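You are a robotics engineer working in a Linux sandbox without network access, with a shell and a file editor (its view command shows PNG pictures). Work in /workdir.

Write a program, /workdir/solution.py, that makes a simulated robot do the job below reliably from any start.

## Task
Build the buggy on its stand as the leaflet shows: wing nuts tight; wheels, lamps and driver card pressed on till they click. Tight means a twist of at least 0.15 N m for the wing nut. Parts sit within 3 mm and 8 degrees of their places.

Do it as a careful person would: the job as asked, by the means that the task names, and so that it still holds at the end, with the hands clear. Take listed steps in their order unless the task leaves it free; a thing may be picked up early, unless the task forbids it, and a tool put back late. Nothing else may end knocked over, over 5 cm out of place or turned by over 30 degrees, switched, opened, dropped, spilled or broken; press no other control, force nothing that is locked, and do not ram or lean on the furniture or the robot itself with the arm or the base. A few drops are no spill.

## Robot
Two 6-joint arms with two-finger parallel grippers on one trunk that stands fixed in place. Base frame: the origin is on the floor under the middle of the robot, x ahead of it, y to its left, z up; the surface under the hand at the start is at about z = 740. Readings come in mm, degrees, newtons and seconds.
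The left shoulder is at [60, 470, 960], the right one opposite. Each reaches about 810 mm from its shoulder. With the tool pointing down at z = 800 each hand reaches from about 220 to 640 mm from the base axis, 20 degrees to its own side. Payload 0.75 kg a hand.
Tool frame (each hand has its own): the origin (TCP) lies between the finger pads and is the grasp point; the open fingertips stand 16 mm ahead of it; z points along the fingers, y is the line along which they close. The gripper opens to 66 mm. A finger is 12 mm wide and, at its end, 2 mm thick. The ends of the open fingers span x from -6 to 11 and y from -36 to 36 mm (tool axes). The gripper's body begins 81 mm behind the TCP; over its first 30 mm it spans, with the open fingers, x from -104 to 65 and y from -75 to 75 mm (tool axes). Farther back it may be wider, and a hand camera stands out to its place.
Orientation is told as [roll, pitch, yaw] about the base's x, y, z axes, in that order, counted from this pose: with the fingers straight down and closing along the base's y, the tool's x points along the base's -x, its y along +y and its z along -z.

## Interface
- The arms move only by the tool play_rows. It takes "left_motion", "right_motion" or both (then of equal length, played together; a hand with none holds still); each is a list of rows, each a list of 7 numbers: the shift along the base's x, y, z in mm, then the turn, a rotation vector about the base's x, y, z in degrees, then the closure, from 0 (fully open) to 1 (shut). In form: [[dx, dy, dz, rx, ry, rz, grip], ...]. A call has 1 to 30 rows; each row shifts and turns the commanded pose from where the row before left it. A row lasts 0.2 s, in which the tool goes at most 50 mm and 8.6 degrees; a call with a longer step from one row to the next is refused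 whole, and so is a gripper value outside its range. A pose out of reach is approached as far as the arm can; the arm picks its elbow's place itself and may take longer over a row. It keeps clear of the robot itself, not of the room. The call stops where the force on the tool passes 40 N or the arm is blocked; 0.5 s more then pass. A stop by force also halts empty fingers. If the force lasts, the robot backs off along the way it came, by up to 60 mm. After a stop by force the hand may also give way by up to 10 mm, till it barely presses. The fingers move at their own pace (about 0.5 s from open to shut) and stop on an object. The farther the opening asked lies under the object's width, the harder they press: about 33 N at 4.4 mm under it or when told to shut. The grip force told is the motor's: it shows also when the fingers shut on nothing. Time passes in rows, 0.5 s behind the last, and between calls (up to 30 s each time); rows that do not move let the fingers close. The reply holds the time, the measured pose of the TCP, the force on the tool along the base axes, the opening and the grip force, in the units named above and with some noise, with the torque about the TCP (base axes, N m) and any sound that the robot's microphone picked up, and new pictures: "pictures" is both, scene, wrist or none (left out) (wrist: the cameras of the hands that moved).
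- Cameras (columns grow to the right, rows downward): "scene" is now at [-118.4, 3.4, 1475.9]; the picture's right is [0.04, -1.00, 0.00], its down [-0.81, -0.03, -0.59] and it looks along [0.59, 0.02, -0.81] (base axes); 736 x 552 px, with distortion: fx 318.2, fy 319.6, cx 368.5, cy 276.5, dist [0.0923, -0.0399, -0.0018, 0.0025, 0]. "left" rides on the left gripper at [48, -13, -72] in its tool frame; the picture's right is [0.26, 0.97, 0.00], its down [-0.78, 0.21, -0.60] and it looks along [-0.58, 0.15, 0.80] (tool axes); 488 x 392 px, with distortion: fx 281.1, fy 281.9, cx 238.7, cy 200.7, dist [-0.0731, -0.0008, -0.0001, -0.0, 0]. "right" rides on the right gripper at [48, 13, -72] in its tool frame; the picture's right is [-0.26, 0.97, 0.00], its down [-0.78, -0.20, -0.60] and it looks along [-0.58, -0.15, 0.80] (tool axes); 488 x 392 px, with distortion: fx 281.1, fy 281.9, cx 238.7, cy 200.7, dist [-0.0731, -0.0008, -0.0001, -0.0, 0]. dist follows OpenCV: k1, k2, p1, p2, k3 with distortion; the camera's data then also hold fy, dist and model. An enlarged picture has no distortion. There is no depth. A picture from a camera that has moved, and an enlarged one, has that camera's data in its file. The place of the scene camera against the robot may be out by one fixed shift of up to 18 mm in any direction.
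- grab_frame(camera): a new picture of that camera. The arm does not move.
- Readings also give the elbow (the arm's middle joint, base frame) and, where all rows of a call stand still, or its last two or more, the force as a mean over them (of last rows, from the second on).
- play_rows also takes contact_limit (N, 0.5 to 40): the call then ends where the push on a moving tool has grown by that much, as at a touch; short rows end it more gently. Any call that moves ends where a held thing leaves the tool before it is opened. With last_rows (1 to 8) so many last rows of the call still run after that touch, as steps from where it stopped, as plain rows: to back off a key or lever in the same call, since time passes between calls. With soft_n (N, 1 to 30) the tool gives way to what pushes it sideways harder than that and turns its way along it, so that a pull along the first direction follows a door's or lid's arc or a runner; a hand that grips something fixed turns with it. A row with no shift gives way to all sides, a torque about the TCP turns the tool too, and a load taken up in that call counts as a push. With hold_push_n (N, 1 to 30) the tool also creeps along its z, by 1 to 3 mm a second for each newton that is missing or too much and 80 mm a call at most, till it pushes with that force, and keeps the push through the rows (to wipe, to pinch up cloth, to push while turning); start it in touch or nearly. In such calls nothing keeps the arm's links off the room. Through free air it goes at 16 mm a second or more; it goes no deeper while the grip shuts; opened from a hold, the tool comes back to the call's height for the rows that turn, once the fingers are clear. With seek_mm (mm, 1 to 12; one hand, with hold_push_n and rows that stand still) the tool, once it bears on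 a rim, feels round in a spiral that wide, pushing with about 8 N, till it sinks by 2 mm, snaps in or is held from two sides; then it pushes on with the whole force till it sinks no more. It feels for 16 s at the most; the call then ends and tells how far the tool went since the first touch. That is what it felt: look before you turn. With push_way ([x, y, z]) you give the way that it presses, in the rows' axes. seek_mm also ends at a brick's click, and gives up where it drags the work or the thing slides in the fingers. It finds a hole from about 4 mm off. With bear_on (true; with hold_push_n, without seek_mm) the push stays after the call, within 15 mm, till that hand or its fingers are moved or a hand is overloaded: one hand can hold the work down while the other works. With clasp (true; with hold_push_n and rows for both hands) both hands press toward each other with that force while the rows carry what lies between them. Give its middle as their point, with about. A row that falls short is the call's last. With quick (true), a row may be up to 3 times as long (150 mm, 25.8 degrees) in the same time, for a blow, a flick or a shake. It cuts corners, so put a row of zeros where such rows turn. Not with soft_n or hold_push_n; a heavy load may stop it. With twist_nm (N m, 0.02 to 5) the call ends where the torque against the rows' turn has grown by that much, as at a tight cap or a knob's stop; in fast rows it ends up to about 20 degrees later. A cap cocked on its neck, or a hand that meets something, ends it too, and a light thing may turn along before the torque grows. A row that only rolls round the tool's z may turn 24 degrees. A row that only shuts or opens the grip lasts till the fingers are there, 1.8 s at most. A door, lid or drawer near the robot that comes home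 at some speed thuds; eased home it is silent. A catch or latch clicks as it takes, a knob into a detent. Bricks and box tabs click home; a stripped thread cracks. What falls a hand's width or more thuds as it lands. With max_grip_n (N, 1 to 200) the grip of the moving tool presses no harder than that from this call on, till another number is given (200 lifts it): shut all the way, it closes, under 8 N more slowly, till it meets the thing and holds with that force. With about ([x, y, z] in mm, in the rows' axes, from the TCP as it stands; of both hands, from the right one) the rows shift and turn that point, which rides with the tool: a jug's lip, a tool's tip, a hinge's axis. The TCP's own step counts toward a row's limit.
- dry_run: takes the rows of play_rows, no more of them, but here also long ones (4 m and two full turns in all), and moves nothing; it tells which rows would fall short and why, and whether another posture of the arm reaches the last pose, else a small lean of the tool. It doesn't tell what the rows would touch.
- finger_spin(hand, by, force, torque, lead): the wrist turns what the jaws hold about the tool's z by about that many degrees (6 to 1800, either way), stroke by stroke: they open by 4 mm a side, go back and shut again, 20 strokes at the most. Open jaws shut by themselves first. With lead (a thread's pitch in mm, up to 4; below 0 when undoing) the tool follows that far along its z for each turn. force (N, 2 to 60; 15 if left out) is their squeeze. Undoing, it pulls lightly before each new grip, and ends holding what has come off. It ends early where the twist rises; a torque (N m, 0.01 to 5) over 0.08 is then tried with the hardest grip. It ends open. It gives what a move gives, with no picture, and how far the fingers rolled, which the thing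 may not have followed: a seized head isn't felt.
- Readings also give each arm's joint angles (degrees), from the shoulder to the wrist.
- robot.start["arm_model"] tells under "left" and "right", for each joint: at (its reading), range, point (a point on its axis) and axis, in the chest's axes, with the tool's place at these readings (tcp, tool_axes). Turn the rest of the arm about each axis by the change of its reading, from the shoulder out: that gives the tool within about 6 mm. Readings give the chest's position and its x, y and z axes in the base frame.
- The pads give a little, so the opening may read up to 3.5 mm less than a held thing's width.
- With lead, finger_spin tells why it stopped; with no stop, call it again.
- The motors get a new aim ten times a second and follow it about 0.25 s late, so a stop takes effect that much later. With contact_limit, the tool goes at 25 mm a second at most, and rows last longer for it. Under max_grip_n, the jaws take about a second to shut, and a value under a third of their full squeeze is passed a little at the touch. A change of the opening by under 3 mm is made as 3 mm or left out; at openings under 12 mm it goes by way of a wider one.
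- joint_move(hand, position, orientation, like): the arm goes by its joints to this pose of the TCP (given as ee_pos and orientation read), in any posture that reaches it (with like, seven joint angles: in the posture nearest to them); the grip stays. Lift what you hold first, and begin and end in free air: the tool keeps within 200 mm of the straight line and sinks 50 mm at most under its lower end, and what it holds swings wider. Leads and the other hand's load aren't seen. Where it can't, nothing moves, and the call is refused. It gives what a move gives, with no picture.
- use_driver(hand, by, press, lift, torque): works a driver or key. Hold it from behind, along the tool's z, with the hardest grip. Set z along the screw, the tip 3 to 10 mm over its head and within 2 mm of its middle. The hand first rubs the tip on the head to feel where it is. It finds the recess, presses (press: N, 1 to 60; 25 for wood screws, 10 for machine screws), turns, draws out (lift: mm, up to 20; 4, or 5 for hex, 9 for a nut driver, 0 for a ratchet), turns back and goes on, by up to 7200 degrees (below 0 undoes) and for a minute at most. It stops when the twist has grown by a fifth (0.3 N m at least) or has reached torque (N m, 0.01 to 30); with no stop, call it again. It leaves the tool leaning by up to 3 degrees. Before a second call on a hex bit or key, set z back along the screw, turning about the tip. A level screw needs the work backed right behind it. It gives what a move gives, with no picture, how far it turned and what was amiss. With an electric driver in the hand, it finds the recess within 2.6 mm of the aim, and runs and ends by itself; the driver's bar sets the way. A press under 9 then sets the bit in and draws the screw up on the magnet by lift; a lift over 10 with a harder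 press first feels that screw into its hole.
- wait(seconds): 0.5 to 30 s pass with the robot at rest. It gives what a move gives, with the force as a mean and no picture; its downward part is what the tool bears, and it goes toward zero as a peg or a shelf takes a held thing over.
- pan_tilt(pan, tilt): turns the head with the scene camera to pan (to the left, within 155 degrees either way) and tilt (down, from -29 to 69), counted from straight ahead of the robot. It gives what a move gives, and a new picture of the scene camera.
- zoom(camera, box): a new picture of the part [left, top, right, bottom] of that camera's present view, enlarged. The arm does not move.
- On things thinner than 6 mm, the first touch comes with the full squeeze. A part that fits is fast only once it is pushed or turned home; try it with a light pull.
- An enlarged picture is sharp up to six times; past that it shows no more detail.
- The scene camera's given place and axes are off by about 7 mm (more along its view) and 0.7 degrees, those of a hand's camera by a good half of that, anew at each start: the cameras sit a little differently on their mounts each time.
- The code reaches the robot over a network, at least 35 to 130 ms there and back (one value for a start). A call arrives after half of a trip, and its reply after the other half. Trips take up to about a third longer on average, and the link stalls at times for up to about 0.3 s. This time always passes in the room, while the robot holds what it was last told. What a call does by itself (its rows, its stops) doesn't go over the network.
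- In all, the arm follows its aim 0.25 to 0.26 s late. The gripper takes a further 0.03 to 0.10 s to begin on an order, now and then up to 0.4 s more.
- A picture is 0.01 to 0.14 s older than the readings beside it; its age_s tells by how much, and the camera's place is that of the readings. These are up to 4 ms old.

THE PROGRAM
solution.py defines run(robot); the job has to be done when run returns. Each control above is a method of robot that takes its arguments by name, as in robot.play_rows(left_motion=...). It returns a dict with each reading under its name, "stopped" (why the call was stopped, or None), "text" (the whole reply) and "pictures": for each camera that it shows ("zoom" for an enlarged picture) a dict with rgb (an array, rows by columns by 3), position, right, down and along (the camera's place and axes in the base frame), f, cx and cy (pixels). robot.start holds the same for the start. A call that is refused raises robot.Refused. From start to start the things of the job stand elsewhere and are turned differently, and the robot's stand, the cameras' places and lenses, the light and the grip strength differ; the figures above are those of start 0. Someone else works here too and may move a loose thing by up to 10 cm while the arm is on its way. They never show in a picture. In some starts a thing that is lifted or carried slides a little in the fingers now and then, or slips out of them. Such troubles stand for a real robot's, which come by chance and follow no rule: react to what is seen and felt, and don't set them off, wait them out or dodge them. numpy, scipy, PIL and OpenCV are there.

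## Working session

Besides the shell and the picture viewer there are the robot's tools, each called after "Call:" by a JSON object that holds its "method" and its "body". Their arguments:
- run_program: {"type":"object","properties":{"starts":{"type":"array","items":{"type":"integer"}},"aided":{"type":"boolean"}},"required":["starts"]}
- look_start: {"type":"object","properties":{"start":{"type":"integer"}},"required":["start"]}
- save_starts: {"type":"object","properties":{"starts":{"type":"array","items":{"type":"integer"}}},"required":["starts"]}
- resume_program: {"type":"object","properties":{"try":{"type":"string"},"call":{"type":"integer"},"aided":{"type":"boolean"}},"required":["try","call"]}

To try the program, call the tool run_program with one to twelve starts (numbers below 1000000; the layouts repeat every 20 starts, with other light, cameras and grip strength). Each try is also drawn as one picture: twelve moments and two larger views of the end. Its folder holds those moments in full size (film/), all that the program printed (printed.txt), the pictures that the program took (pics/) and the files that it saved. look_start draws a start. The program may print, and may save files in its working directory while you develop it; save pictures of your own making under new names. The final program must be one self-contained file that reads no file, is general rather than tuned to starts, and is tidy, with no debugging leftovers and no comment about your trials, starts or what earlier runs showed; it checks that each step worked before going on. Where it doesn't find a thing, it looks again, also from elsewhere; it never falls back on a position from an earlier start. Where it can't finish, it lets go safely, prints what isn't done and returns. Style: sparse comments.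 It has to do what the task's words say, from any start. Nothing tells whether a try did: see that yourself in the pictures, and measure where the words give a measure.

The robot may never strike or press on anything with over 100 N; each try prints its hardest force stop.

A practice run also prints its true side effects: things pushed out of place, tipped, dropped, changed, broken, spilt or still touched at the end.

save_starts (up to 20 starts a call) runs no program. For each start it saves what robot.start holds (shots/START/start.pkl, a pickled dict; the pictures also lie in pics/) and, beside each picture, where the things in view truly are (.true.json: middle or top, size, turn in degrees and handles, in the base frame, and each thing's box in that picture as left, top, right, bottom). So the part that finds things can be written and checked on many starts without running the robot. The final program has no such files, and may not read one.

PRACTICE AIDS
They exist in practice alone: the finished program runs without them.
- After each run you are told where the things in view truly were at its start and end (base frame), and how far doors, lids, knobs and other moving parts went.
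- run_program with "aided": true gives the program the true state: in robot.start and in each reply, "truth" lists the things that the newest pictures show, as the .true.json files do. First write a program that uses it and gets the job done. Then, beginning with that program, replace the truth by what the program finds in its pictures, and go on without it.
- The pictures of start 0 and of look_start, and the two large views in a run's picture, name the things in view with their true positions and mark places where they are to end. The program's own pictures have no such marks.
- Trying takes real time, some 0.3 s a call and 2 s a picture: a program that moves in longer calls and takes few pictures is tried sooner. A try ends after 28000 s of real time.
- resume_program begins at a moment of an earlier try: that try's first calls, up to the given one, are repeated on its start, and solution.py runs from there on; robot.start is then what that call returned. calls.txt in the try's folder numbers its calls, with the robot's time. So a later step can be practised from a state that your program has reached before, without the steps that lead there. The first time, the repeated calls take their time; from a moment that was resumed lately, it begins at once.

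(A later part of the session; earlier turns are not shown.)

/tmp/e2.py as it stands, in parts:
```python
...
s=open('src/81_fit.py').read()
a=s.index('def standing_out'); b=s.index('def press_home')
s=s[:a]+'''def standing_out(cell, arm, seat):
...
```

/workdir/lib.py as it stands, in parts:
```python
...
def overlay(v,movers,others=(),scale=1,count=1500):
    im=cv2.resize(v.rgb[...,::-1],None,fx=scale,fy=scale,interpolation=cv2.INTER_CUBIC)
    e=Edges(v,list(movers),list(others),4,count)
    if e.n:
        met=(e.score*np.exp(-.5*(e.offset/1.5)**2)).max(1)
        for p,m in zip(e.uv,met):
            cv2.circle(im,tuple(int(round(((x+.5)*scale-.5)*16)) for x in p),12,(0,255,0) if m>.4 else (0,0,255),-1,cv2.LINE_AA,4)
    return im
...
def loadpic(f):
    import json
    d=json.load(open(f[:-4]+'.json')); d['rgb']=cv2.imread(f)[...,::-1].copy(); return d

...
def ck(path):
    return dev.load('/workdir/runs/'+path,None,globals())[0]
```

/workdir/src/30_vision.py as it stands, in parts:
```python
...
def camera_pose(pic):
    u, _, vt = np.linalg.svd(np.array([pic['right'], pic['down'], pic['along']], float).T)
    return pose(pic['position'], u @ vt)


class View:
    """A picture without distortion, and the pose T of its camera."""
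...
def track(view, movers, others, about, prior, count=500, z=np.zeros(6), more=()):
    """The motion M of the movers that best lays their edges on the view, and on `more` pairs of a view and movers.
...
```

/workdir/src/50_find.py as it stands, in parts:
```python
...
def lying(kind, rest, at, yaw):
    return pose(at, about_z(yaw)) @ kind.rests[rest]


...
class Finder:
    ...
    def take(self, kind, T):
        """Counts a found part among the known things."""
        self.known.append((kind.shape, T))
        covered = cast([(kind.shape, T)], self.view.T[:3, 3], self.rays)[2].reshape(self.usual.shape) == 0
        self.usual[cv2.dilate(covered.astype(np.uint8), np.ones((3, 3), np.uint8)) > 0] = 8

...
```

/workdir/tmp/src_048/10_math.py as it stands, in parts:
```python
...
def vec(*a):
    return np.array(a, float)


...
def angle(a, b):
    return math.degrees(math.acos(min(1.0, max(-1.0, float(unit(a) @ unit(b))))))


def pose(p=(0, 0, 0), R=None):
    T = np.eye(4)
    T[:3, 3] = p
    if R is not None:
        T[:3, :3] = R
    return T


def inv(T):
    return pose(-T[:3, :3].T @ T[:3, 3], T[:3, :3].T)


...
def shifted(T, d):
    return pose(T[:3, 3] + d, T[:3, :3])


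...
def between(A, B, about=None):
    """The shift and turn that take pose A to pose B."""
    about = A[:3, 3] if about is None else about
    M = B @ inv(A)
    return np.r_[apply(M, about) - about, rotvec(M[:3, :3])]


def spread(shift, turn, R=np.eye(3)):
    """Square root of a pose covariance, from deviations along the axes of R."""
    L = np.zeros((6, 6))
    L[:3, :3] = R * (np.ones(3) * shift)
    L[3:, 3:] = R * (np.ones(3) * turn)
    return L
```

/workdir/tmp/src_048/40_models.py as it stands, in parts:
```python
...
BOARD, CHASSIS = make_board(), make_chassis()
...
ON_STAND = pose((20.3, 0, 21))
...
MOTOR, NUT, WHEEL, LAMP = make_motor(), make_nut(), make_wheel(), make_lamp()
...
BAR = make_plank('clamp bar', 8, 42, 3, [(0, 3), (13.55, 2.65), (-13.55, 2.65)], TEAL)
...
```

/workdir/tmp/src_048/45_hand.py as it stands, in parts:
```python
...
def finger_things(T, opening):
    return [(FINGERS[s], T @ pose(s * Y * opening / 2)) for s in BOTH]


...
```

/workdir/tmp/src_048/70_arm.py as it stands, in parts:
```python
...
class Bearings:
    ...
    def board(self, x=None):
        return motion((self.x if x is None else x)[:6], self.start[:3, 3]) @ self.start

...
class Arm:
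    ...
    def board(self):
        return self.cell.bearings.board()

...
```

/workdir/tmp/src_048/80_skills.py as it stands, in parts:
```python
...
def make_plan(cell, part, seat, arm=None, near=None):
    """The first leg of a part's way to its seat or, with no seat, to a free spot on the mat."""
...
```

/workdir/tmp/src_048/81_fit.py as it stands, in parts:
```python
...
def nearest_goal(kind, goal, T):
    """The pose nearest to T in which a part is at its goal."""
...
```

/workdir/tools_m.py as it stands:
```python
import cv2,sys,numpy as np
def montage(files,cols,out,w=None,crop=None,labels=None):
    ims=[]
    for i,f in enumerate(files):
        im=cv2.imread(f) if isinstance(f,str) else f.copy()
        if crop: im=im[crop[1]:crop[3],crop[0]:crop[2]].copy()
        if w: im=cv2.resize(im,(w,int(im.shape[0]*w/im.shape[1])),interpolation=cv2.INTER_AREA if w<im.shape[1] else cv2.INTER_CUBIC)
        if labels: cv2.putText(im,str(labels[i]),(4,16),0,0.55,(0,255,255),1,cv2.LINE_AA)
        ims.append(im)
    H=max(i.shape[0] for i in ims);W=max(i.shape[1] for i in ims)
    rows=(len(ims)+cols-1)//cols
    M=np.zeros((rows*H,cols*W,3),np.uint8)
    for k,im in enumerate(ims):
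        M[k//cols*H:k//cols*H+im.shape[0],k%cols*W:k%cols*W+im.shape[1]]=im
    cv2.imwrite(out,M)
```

View /workdir/tmp/a.png

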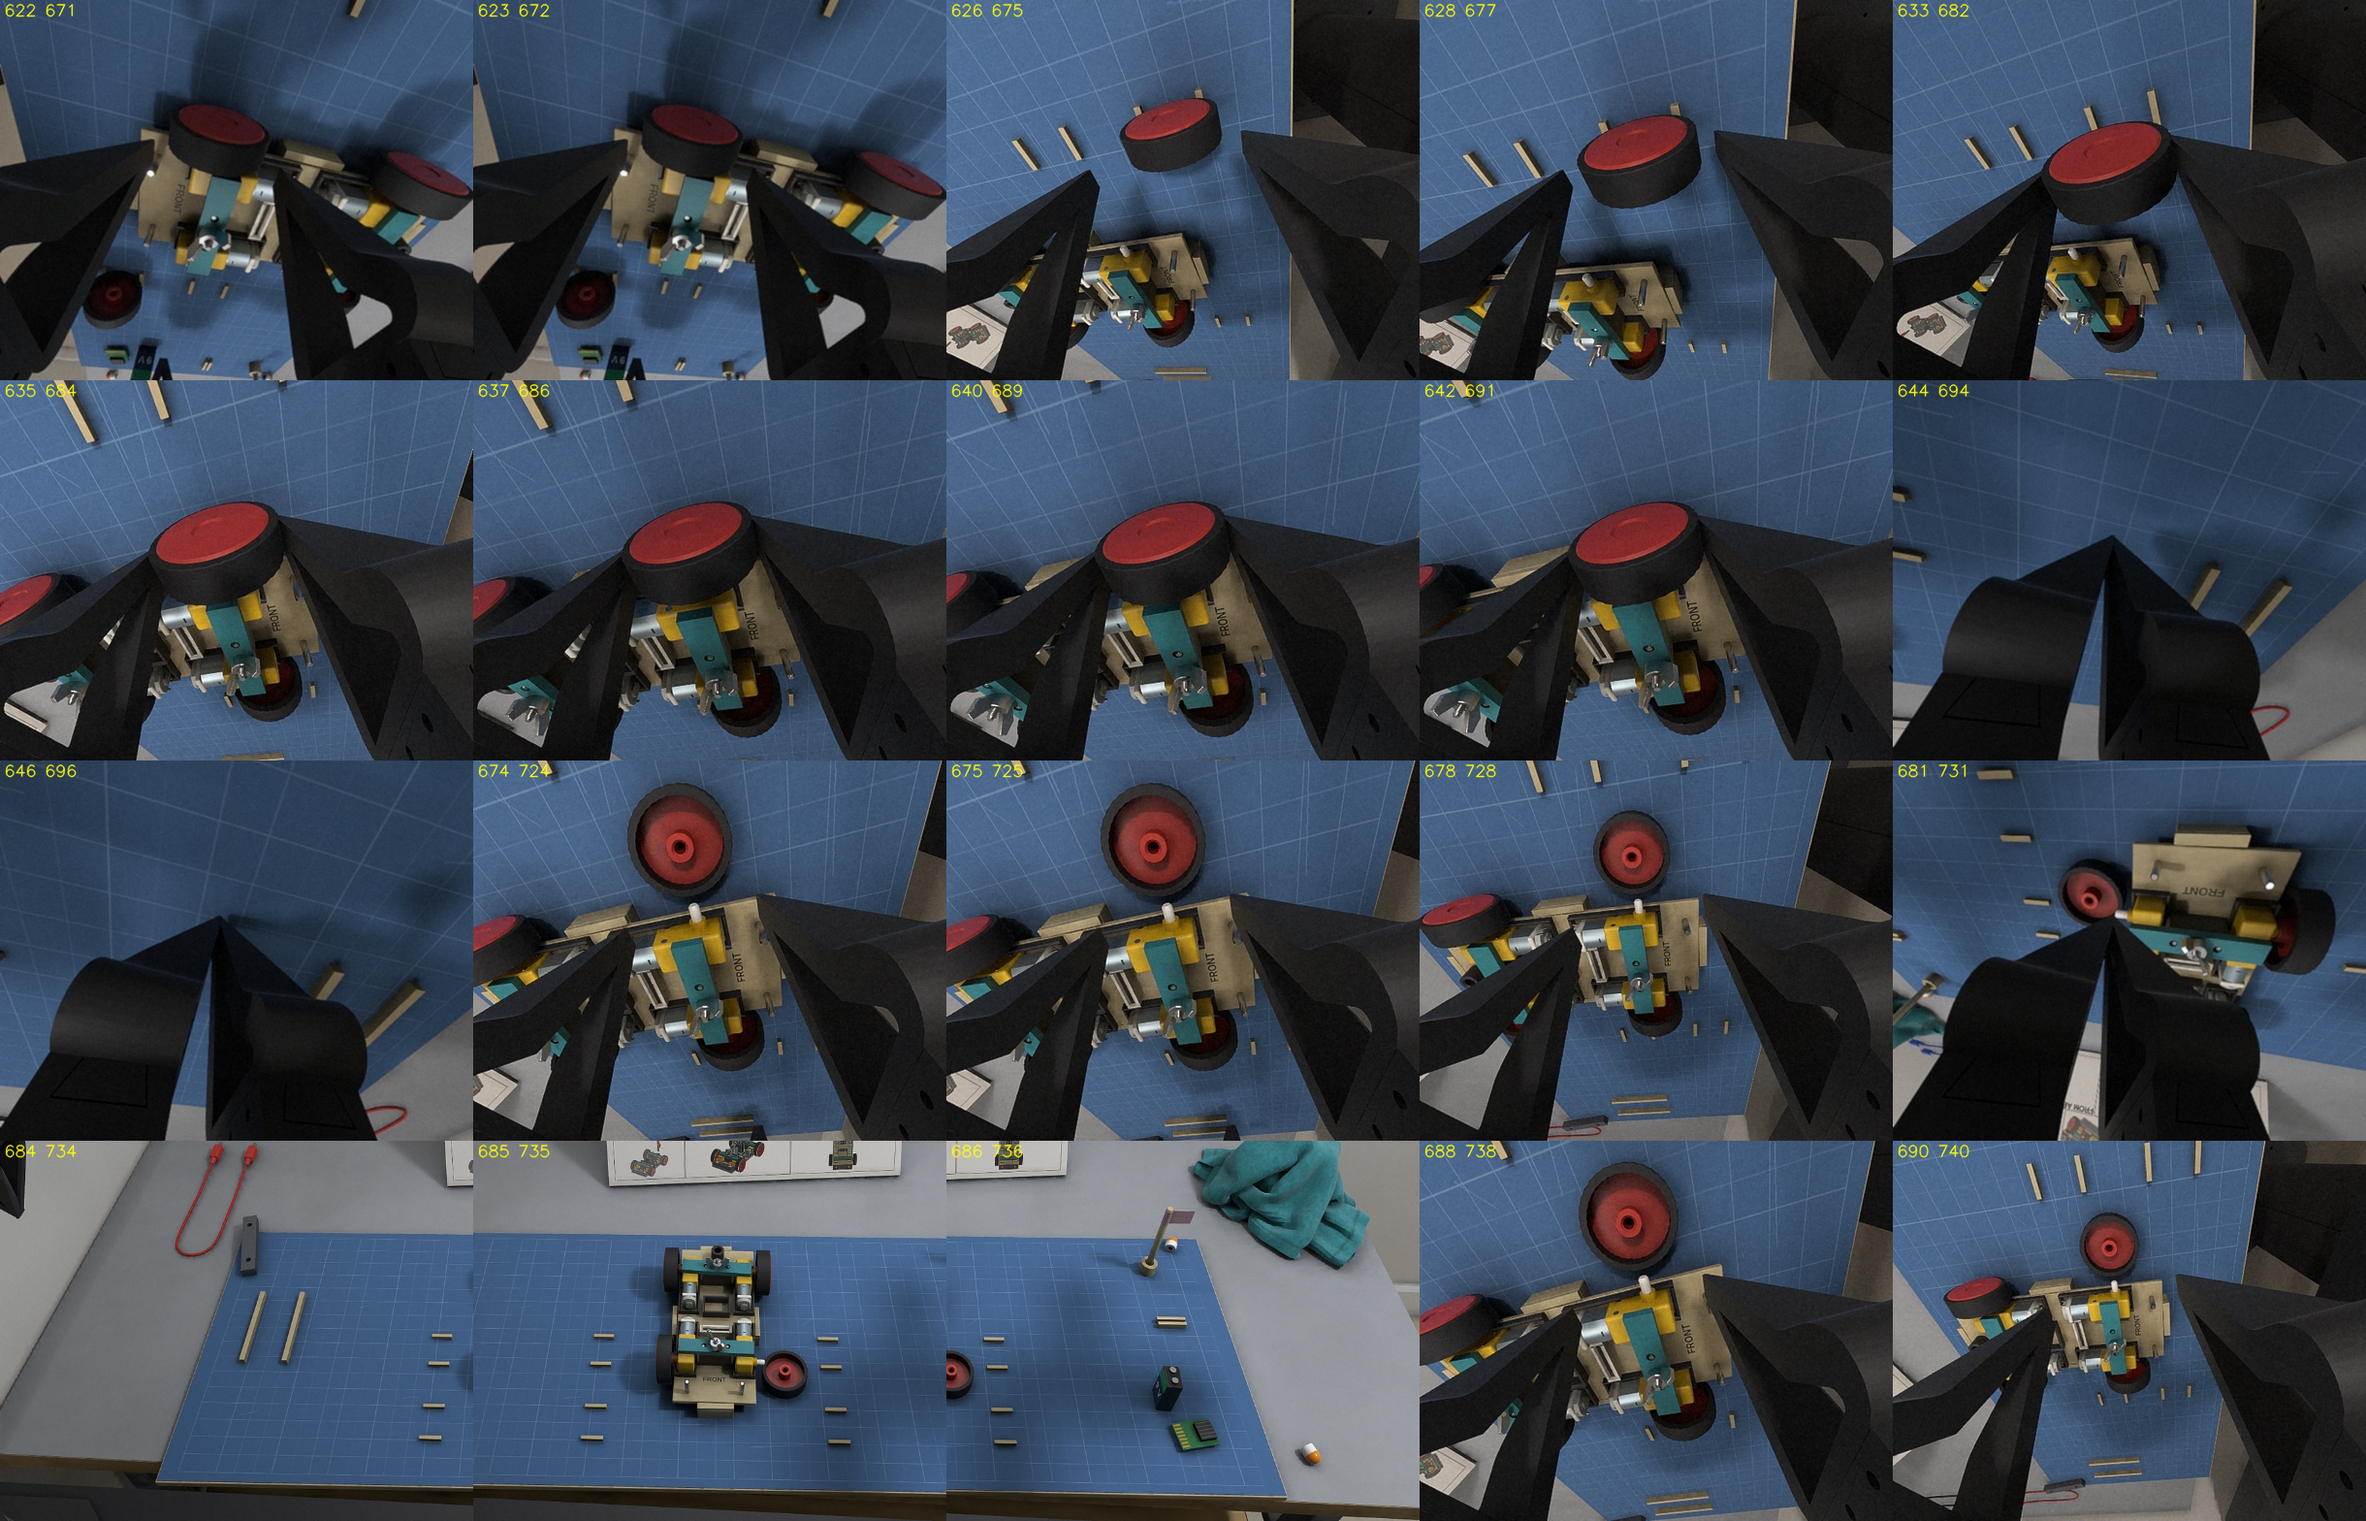

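```bash
cd /workdir; cat > t97.py <<'E'
from lib import *
import json
d='/workdir/runs/048_start109/pics/'
ims=[]
for n in (684,686,689,691):
    p=loadpic(d+'%d_zoom.png'%n); print(n,p['rgb'].shape,np.round(p['position'],1),np.round(p['along'],3),p.get('age_s'))
    im=p['rgb'][...,::-1]; h,w=im.shape[:2]
    im=cv2.resize(im[int(h*.25):int(h*.85),int(w*.25):int(w*.8)],None,fx=800/(w*.55),fy=800/(w*.55),interpolation=cv2.INTER_CUBIC)
    ims.append(np.clip(im*1.5,0,255).astype(np.uint8))
montage(ims,2,'/workdir/tmp/a.png')
E
./r t97.py; grep -h -B7 -A14 "ENTERED front right wheel" runs/046_start55/log.txt runs/046_start70/log.txt | grep -vE " (look|chassis) " | cut -c1-180
```

```text
684 (392, 488, 3) [ 352.7 -112.6  877.7] [ 0.14  0.58 -0.8 ] 0.022
686 (392, 488, 3) [ 354.  -107.   864.5] [ 0.15  0.58 -0.8 ] 0.043
689 (392, 488, 3) [ 353.  -101.3  862.9] [ 0.15  0.58 -0.8 ] 0.048
691 (392, 488, 3) [352.6 -95.3 863.2] [ 0.15  0.58 -0.8 ] 0.026
695 1062s    seen aside [0.1 0.0 0.3] h [-2.0] turn [0.1 0.0 -0.5] F [-6.9 -10.6 2.8]
697 1064s load [0.0 -0.0 -0.1 -0.1 0.1 -0.1] 0.69 131.35 0.08
697 1064s load [0.1 -0.1 -0.1 0.8 0.0 -0.1] 0.70 130.19 0.28
697 1064s    seen aside [0.2 0.0 -0.2] h [-7.2] turn [-0.3 0.0 0.3] F [-7.3 -11.6 1.3]
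697 1064s ENTERED front right wheel 0
697 1064s CHECKPOINT entered real 2004
697 1064s thumb left 0.20 [-42.0 250.0 0.0] lean 0.00
703 1072s thumb off [-0.1 1.2 0.4 0.2 0.2 0.1]
705 1073s push 3 down 0.00 hold 15.84 gone [-0.0 0.2 -0.0] rise -0.10 F [-0.3 -5.7 5.1] [0.5 -1.0 21.4] [0.1 1.3 0.3]
707 1075s push 6 down 0.00 hold 21.12 gone [0.0 0.4 -0.0] rise -0.21 F [-8.9 -21.8 4.2] [0.5 -0.4 25.4] [0.2 1.4 0.2]
709 1076s push 9 down 0.00 hold 22.00 gone [0.1 0.8 -0.0] rise -0.31 F [-6.3 -19.1 8.2] [1.5 -0.1 31.2] [0.3 1.5 0.1]
711 1078s SOUND ['snap']
711 1078s push 12 down 0.00 hold 19.44 gone [-0.1 2.8 0.2] rise -0.13 F [-3.3 -17.1 9.1] [-0.2 2.4 27.3] [0.3 1.6 0.1]
716 1084s CHECKPOINT in front right wheel real 2059
717 1084s RISE -0.36 1
--
656 1013s load [-0.1 0.0 0.2 0.5 0.1 0.2] 0.65 128.84 0.26
656 1013s    seen aside [0.5 0.0 -0.4] h [-2.5] turn [-1.2 0.0 -0.1] F [-9.6 -14.0 1.3]
658 1014s load [0.0 0.0 -0.0 -0.2 -0.1 0.0] 0.71 129.54 0.10
658 1014s    seen aside [0.4 0.0 -0.4] h [-7.3] turn [-0.3 0.0 -0.0] F [-12.0 -17.7 6.5]
658 1014s ENTERED front right wheel 0
658 1014s CHECKPOINT entered real 2011
658 1014s thumb left 0.20 [-42.9 250.0 0.0] lean 0.00
664 1021s thumb off [0.1 0.3 0.3 -0.0 -0.2 -0.3]
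666 1023s push 3 down 0.00 hold 17.76 gone [0.0 -0.1 0.2] rise 0.10 F [-11.6 -19.5 7.5] [-5.8 2.6 20.9] [0.3 0.5 0.2]
668 1024s push 6 down 0.00 hold 22.00 gone [-0.1 -0.1 0.3] rise 0.09 F [-5.6 -16.1 9.7] [-4.9 3.4 25.8] [0.5 0.6 0.1]
670 1026s push 9 down 0.00 hold 22.00 gone [-0.1 0.3 0.3] rise -0.01 F [-5.1 -19.8 10.7] [-2.1 2.1 30.3] [0.8 0.6 -0.1]
672 1028s push 12 down 0.00 hold 20.16 gone [-0.0 0.5 0.3] rise -0.03 F [-5.9 -24.5 14.6] [-4.9 5.6 26.8] [0.8 0.7 -0.1]
673 1029s SOUND ['snap']
678 1035s CHECKPOINT in front right wheel real 2083
679 1035s RISE 0.15 -1
```

View /workdir/tmp/a.png

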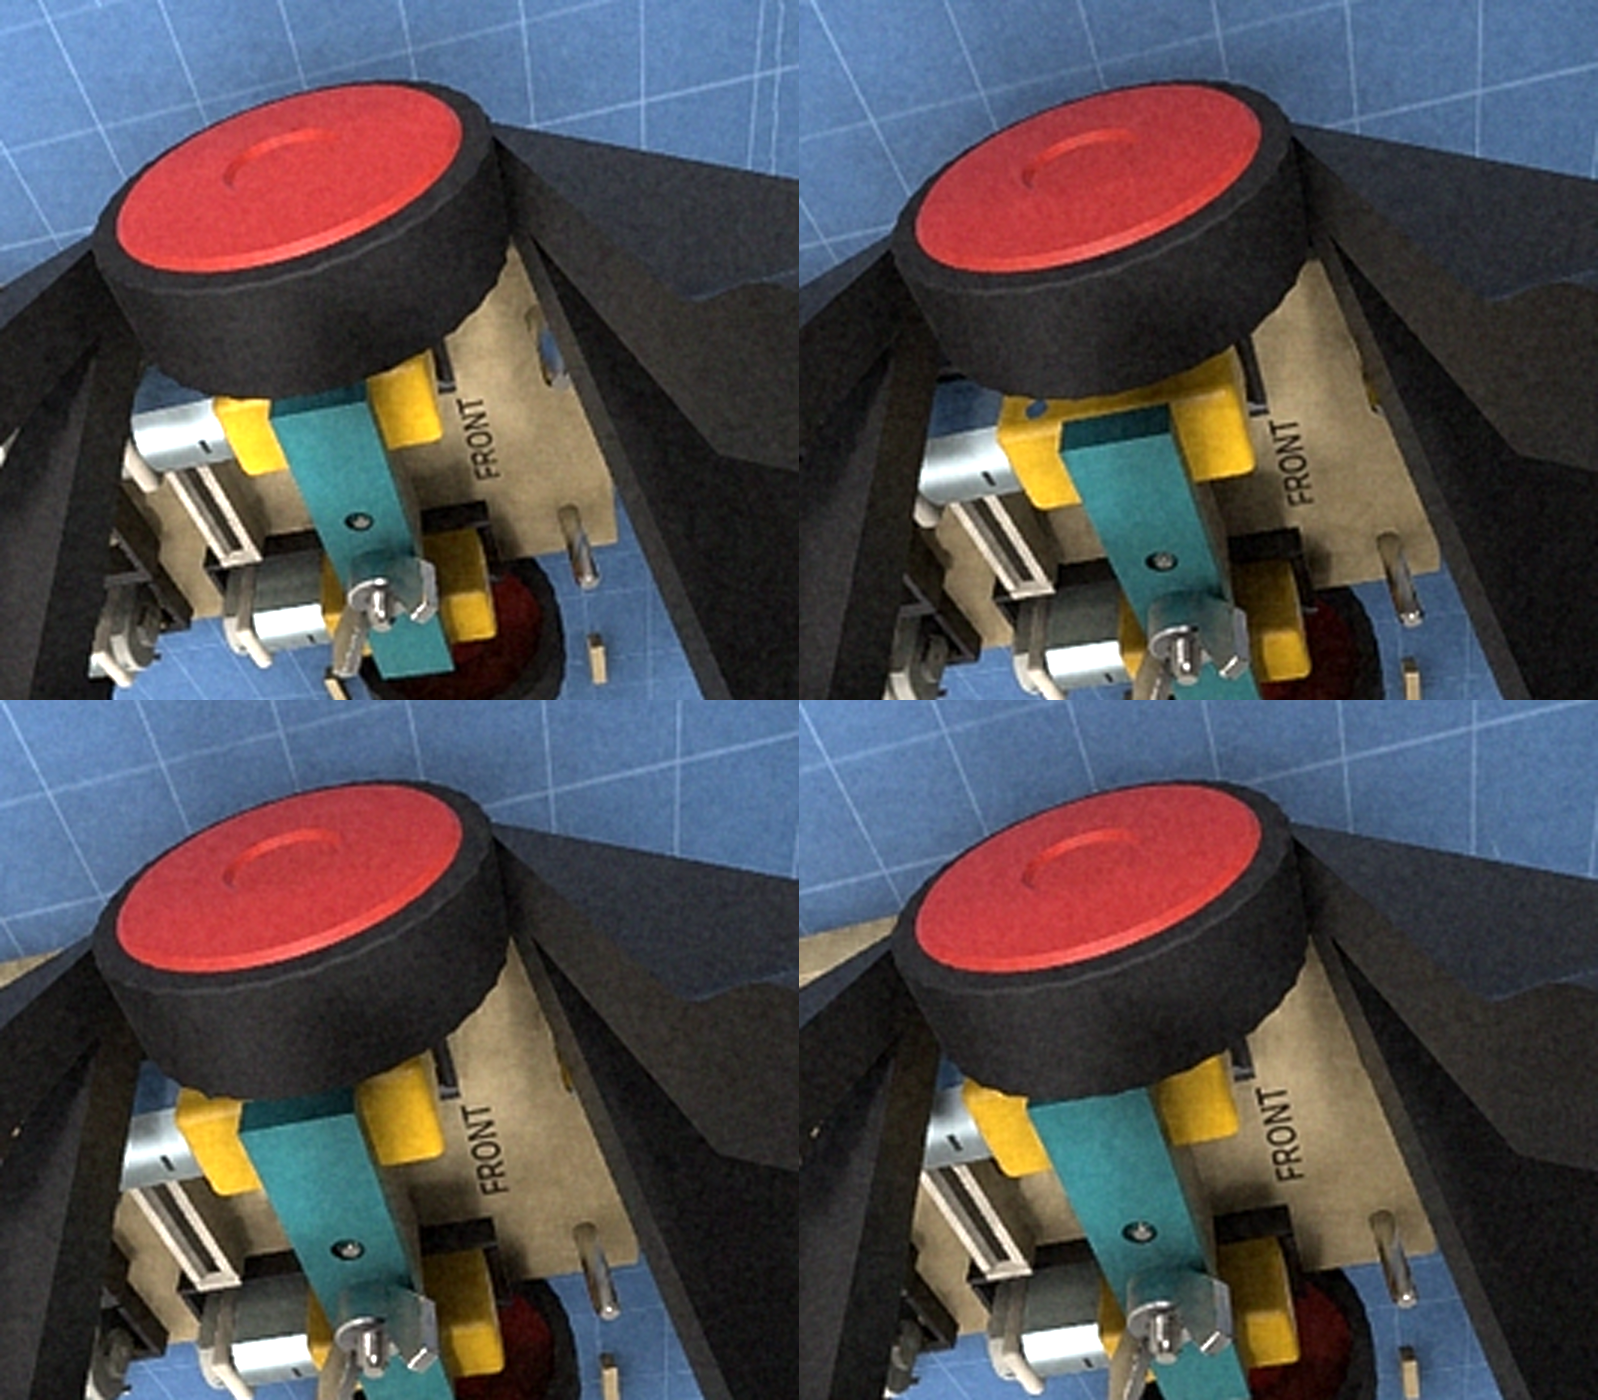

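```bash
cd /workdir; cat > t98.py <<'E'
from lib import *
d='/workdir/runs/048_start109/pics/'
cell=ck('046_start55/ck_697.pkl')
seated=[(p.kind.shape,ON_STAND@p.seat.T) for p in cell.parts if p.seat and p.kind in (MOTOR,BAR,WHEEL)]
seat=[s for s in cell.seats if s.name=='front right wheel'][0]
goal=ON_STAND@seat.T
arm=cell.arms[1]
# board pose guess from the truth: pulled
rng=np.random.default_rng(0)
prev=None
ims=[]
for n in (724,691,689,686,684):
    p=loadpic(d+'%d_zoom.png'%n); C=camera_pose(p); v=View(p)
    hand=lambda T,w:finger_things(T@inv(arm.mount),w)
    w=66 if n==724 else 52
    if prev is None:
        best=None
        for x in range(405,450,8):
            for y in (-16,0,16):
                v.T=inv(pose((x,y,749)))@C
                f=track(v,[(CHASSIS,ON_STAND)]+seated,[(BOARD,np.eye(4))]+hand(v.T,w),v.T[:3,3],spread(6,2),500)
                if best is None or f.quality>best[0]: best=f.quality,inv(f.M)@v.T
        v.T=best[1]; print('first',best[0],(C@inv(v.T))[:3,3])
    else: v.T=prev@C
    held=[] if n==724 else [(WHEEL.shape,shifted(goal,-seat.way*3) if n==691 else v.T@W)]
    if n==691:
        best=None
        for h in (0,3,6,9):
            T=shifted(goal,-seat.way*h)
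            f=track(v,[(WHEEL.shape,T)],[(BOARD,np.eye(4)),(CHASSIS,ON_STAND)]+seated+hand(v.T,w),T[:3,3],spread(3,3),400)
            if best is None or f.quality>best[0]: best=f.quality,f.M@T
        held=[(WHEEL.shape,best[1])]; W=inv(v.T)@best[1]; print('wheel q',best[0])
    for _ in range(2):
        f=track(v,[(BOARD,np.eye(4))],[(CHASSIS,ON_STAND)]+seated+held+hand(v.T,w),v.T[:3,3],spread(2,0.6),600)
        v.T=inv(f.M)@v.T
        if held: held=[(WHEEL.shape,v.T@W)]
    g=track(v,[(CHASSIS,ON_STAND)]+seated,[(BOARD,np.eye(4))]+held+hand(v.T,w),ON_STAND[:3,3],spread(1.5,1.5),600)
    print(n,'board',(C@inv(v.T))[:3,3],f.quality,'cam',v.T[:3,3],'chassis',between(ON_STAND,g.M@ON_STAND),g.quality)
    if held:
        k=track(v,held,[(BOARD,np.eye(4)),(CHASSIS,ON_STAND)]+seated+hand(v.T,w),held[0][1][:3,3],spread(1,2),400)
        U=k.M@held[0][1]; print('   wheel vs seat',between(nearest_goal(WHEEL,g.M@goal,U),U),k.quality); held=[(WHEEL.shape,U)]
    prev=v.T@inv(C)
    ims.append(overlay(v,[(BOARD,np.eye(4))]+[(s,g.M@T) for s,T in [(CHASSIS,ON_STAND)]+seated]+held,hand(v.T,w),1.8))
montage(ims[:4],2,'/workdir/tmp/a.png')
E
./r t98.py
```

```text
first 0.5947121361068847 [413.45  14.23 743.91]
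724 board [413.08  12.83 744.65] 0.4936659798521822 cam [ -62.03 -104.65  144.94] chassis [ 0.34  0.99 -0.77  0.11  0.15 -0.94] 0.5846739350610757
wheel q 0.6464590490796638
691 board [410.81   9.78 745.06] 0.5837003277222773 cam [ -58.98 -104.98  117.85] chassis [ 0.35  1.34 -0.3   0.02 -0.37  0.6 ] 0.5863858321461389
   wheel vs seat [ 0.44 -2.41  0.18 -0.08 -0.    0.13] 0.6246254626059197
689 board [410.98   9.52 745.09] 0.5930062356002952 cam [ -58.84 -110.68  117.51] chassis [ 0.4   0.95 -0.64  0.42 -0.25  1.16] 0.5634025595938347
   wheel vs seat [ 0.05 -6.69  0.66 -0.23 -0.   -0.33] 0.5937835871781991
686 board [411.16   9.83 745.02] 0.5975243795623367 cam [ -57.94 -116.7   119.23] chassis [ 0.41  0.8  -0.51  0.66 -0.3   1.21] 0.5704622617466131
   wheel vs seat [  0.9  -12.47   2.57  -0.46  -0.01  -0.37] 0.6425650902267974
684 board [411.37   9.72 744.79] 0.5539967934155353 cam [ -59.64 -122.07  132.72] chassis [ 0.46  1.01 -0.45 -0.11 -0.11  1.08] 0.5911451140060815
   wheel vs seat [ -0.89 -19.11  14.74  -0.02  -0.    -0.18] 0.6265230754211745
```

View /workdir/tmp/a.png

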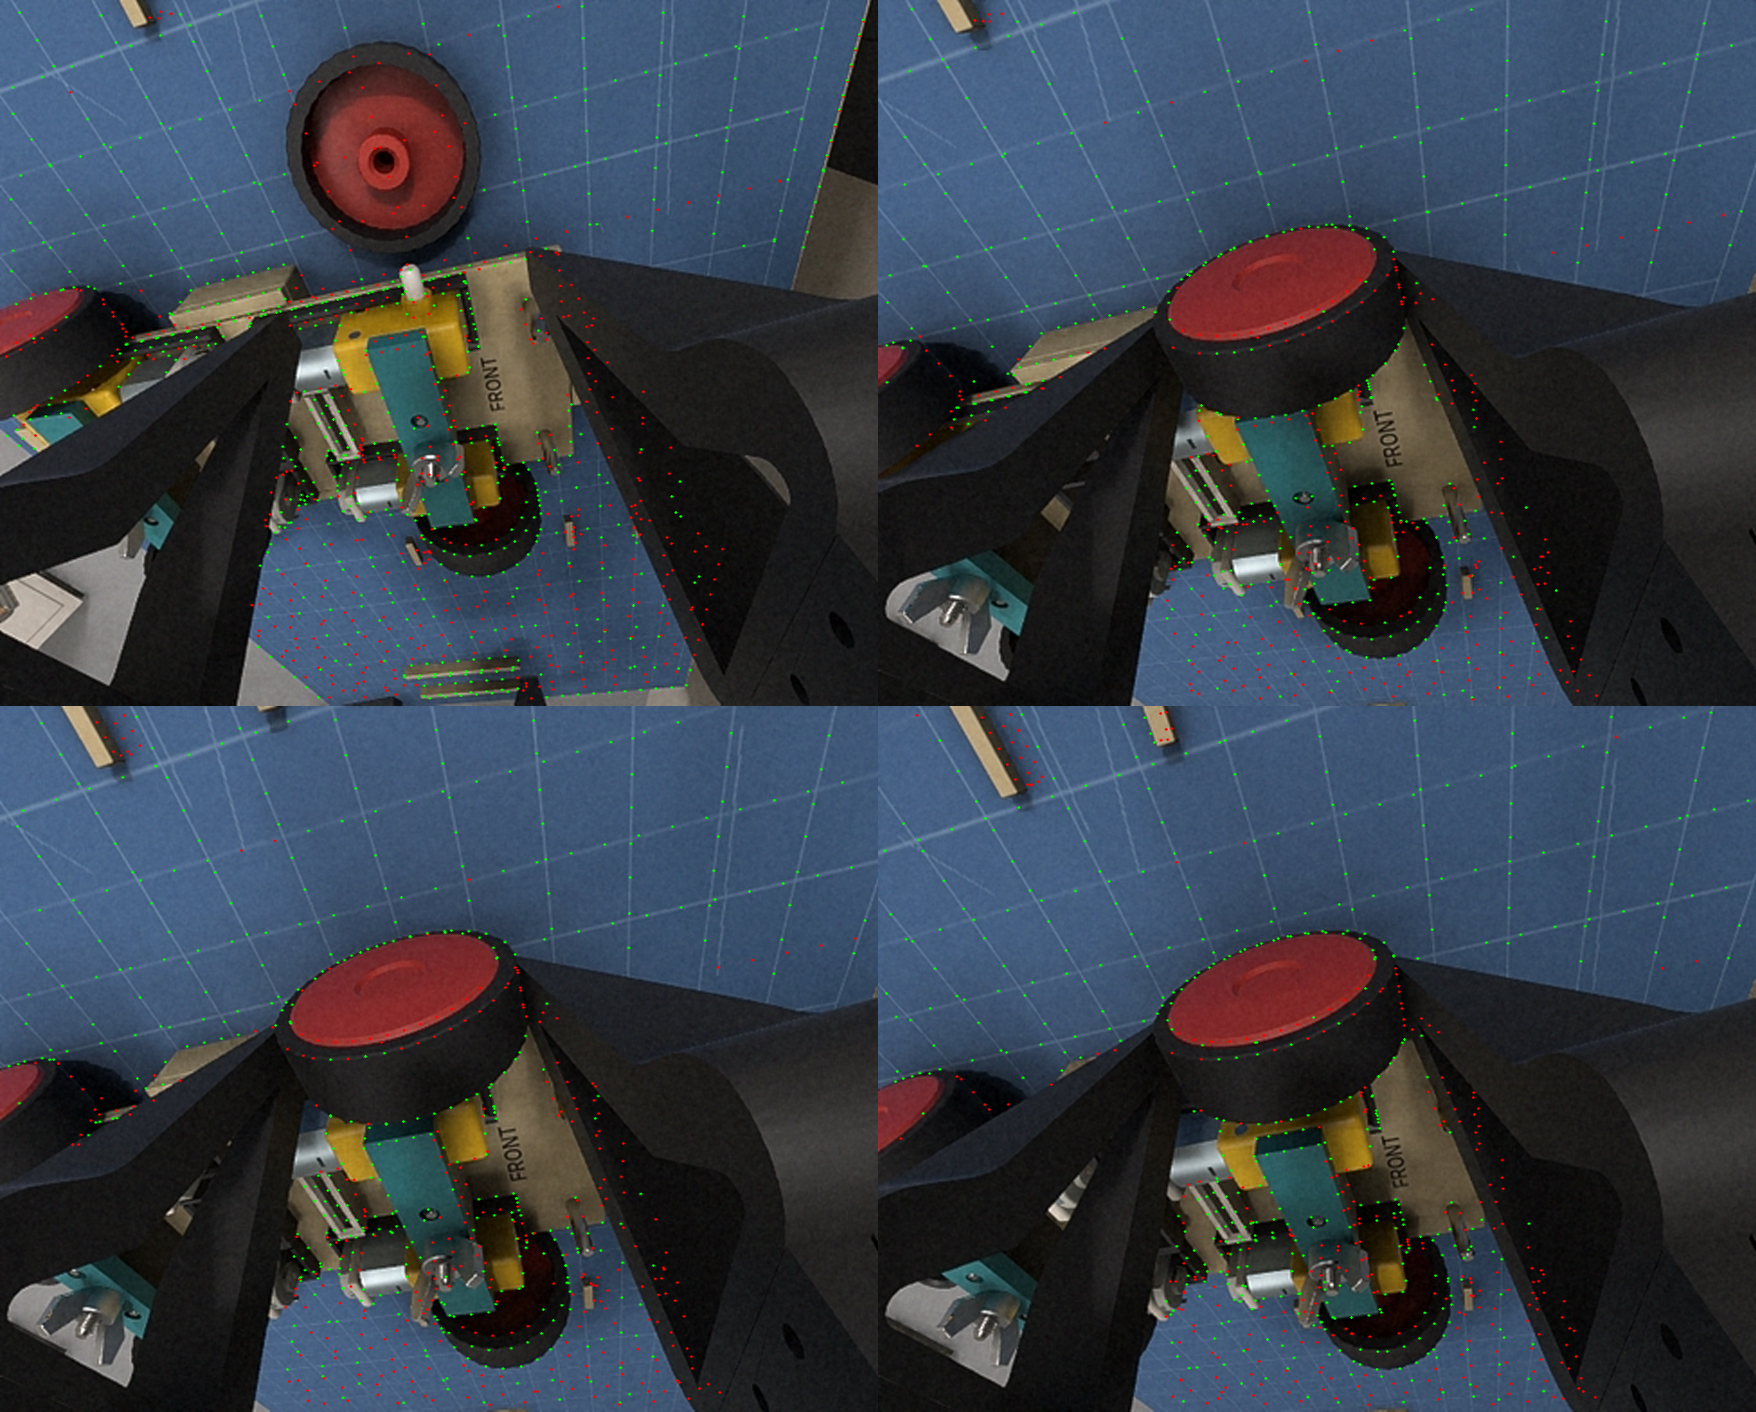

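```bash
cd /workdir; cat > t99.py <<'E'
from lib import *
import time
steady=int(sys.argv[1]); WHEEL.steady=steady
run=sys.argv[2]
L=[l for l in open('/workdir/runs/'+run+'/log.txt') if 'CHECKPOINT in' in l and 'wheel' in l]
for l in L:
    cell=ck(run+'/ck_%s.pkl'%l.split()[0])
    seat=[s for s in cell.seats if s.name in l][0]; part=seat.part; seat.part=part.seat=None
    # the other wheels are left out, so that this one has to be used
    g=(ON_STAND@seat.T)[:3,3]; out=[]
    for rest in (0,2):
        part.T=lying(WHEEL,rest,vec(g[0]+2,np.sign(g[1])*84,0),10)
        t=time.time(); leg=make_plan(cell,part,seat)
        out.append('NONE' if leg is None else '%s %.1f %s up%.1f lean %.0f'%(''.join(i[0] for i in leg.info[0][::2]),leg.cost,leg.to[:2,3].round(),leg.to[2,1],angle(leg.take.T[:3,2],-Z))); out.append('%.0fs'%(time.time()-t))
    print(run,cell.bearings.board()[:2,3].round(),seat.name,out,flush=True)
E
nproc; for s in 1 2; do for r in 046_start55 047_start59; do (./r t99.py $s $r > tmp/o_${s}_$r.txt 2>&1 &) ; done; done; sleep 100; tail tmp/o_[12]_04*.txt
```

```text
2
==> tmp/o_1_046_start55.txt <==
046_start55 [394.   5.] rear left wheel ['NONE', '5s', 'l 9.4 [85. 55.] up0.0 lean 48', '1s']
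046_start55 [398.  -1.] rear right wheel ['NONE', '4s', 'r 6.8 [ 82. -58.] up0.0 lean 42', '1s']
046_start55 [397.   1.] front left wheel ['NONE', '7s', 'l 9.9 [-42.  56.] up0.0 lean 48', '1s']
046_start55 [398.   1.] front right wheel ['NONE', '4s', 'r 6.9 [-42. -56.] up0.0 lean 42', '0s']

==> tmp/o_1_047_start59.txt <==
047_start59 [460.  49.] rear left wheel ['NONE', '0s', 'l 9.4 [84. 55.] up0.0 lean 48', '1s']
047_start59 [460.  49.] rear right wheel ['NONE', '4s', 'r 7.4 [ 83. -56.] up0.0 lean 42', '1s']
047_start59 [460.  49.] front left wheel ['NONE', '7s', 'l 9.7 [-43.  55.] up0.0 lean 48', '2s']
047_start59 [460.  49.] front right wheel ['NONE', '4s', 'r 6.8 [-41. -57.] up0.0 lean 42', '0s']

==> tmp/o_2_046_start55.txt <==
046_start55 [394.   5.] rear left wheel ['ll 13.3 [-133.  300.] up0.0 lean 45', '3s', 'l 9.4 [85. 55.] up0.0 lean 48', '2s']
046_start55 [398.  -1.] rear right wheel ['rr 13.2 [-133.  -60.] up0.0 lean 45', '2s', 'r 6.8 [ 82. -58.] up0.0 lean 42', '1s']
046_start55 [397.   1.] front left wheel ['ll 12.9 [-133.  300.] up0.0 lean 45', '3s', 'l 9.9 [-42.  56.] up0.0 lean 48', '3s']
046_start55 [398.   1.] front right wheel ['rr 12.9 [-133.  -60.] up0.0 lean 45', '3s', 'r 6.9 [-42. -56.] up0.0 lean 42', '0s']

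==> tmp/o_2_047_start59.txt <==
047_start59 [460.  49.] rear left wheel ['ll 13.6 [-133.  300.] up0.0 lean 45', '3s', 'l 9.4 [84. 55.] up0.0 lean 48', '2s']
047_start59 [460.  49.] rear right wheel ['rr 13.9 [-133. -210.] up0.0 lean 45', '1s', 'r 7.4 [ 83. -56.] up0.0 lean 42', '1s']
047_start59 [460.  49.] front left wheel ['ll 12.9 [-133.  300.] up0.0 lean 45', '2s', 'l 9.7 [-43.  55.] up0.0 lean 48', '2s']
047_start59 [460.  49.] front right wheel ['rr 13.0 [-133. -210.] up0.0 lean 45', '3s', 'r 6.8 [-41. -57.] up0.0 lean 42', '1s']
```

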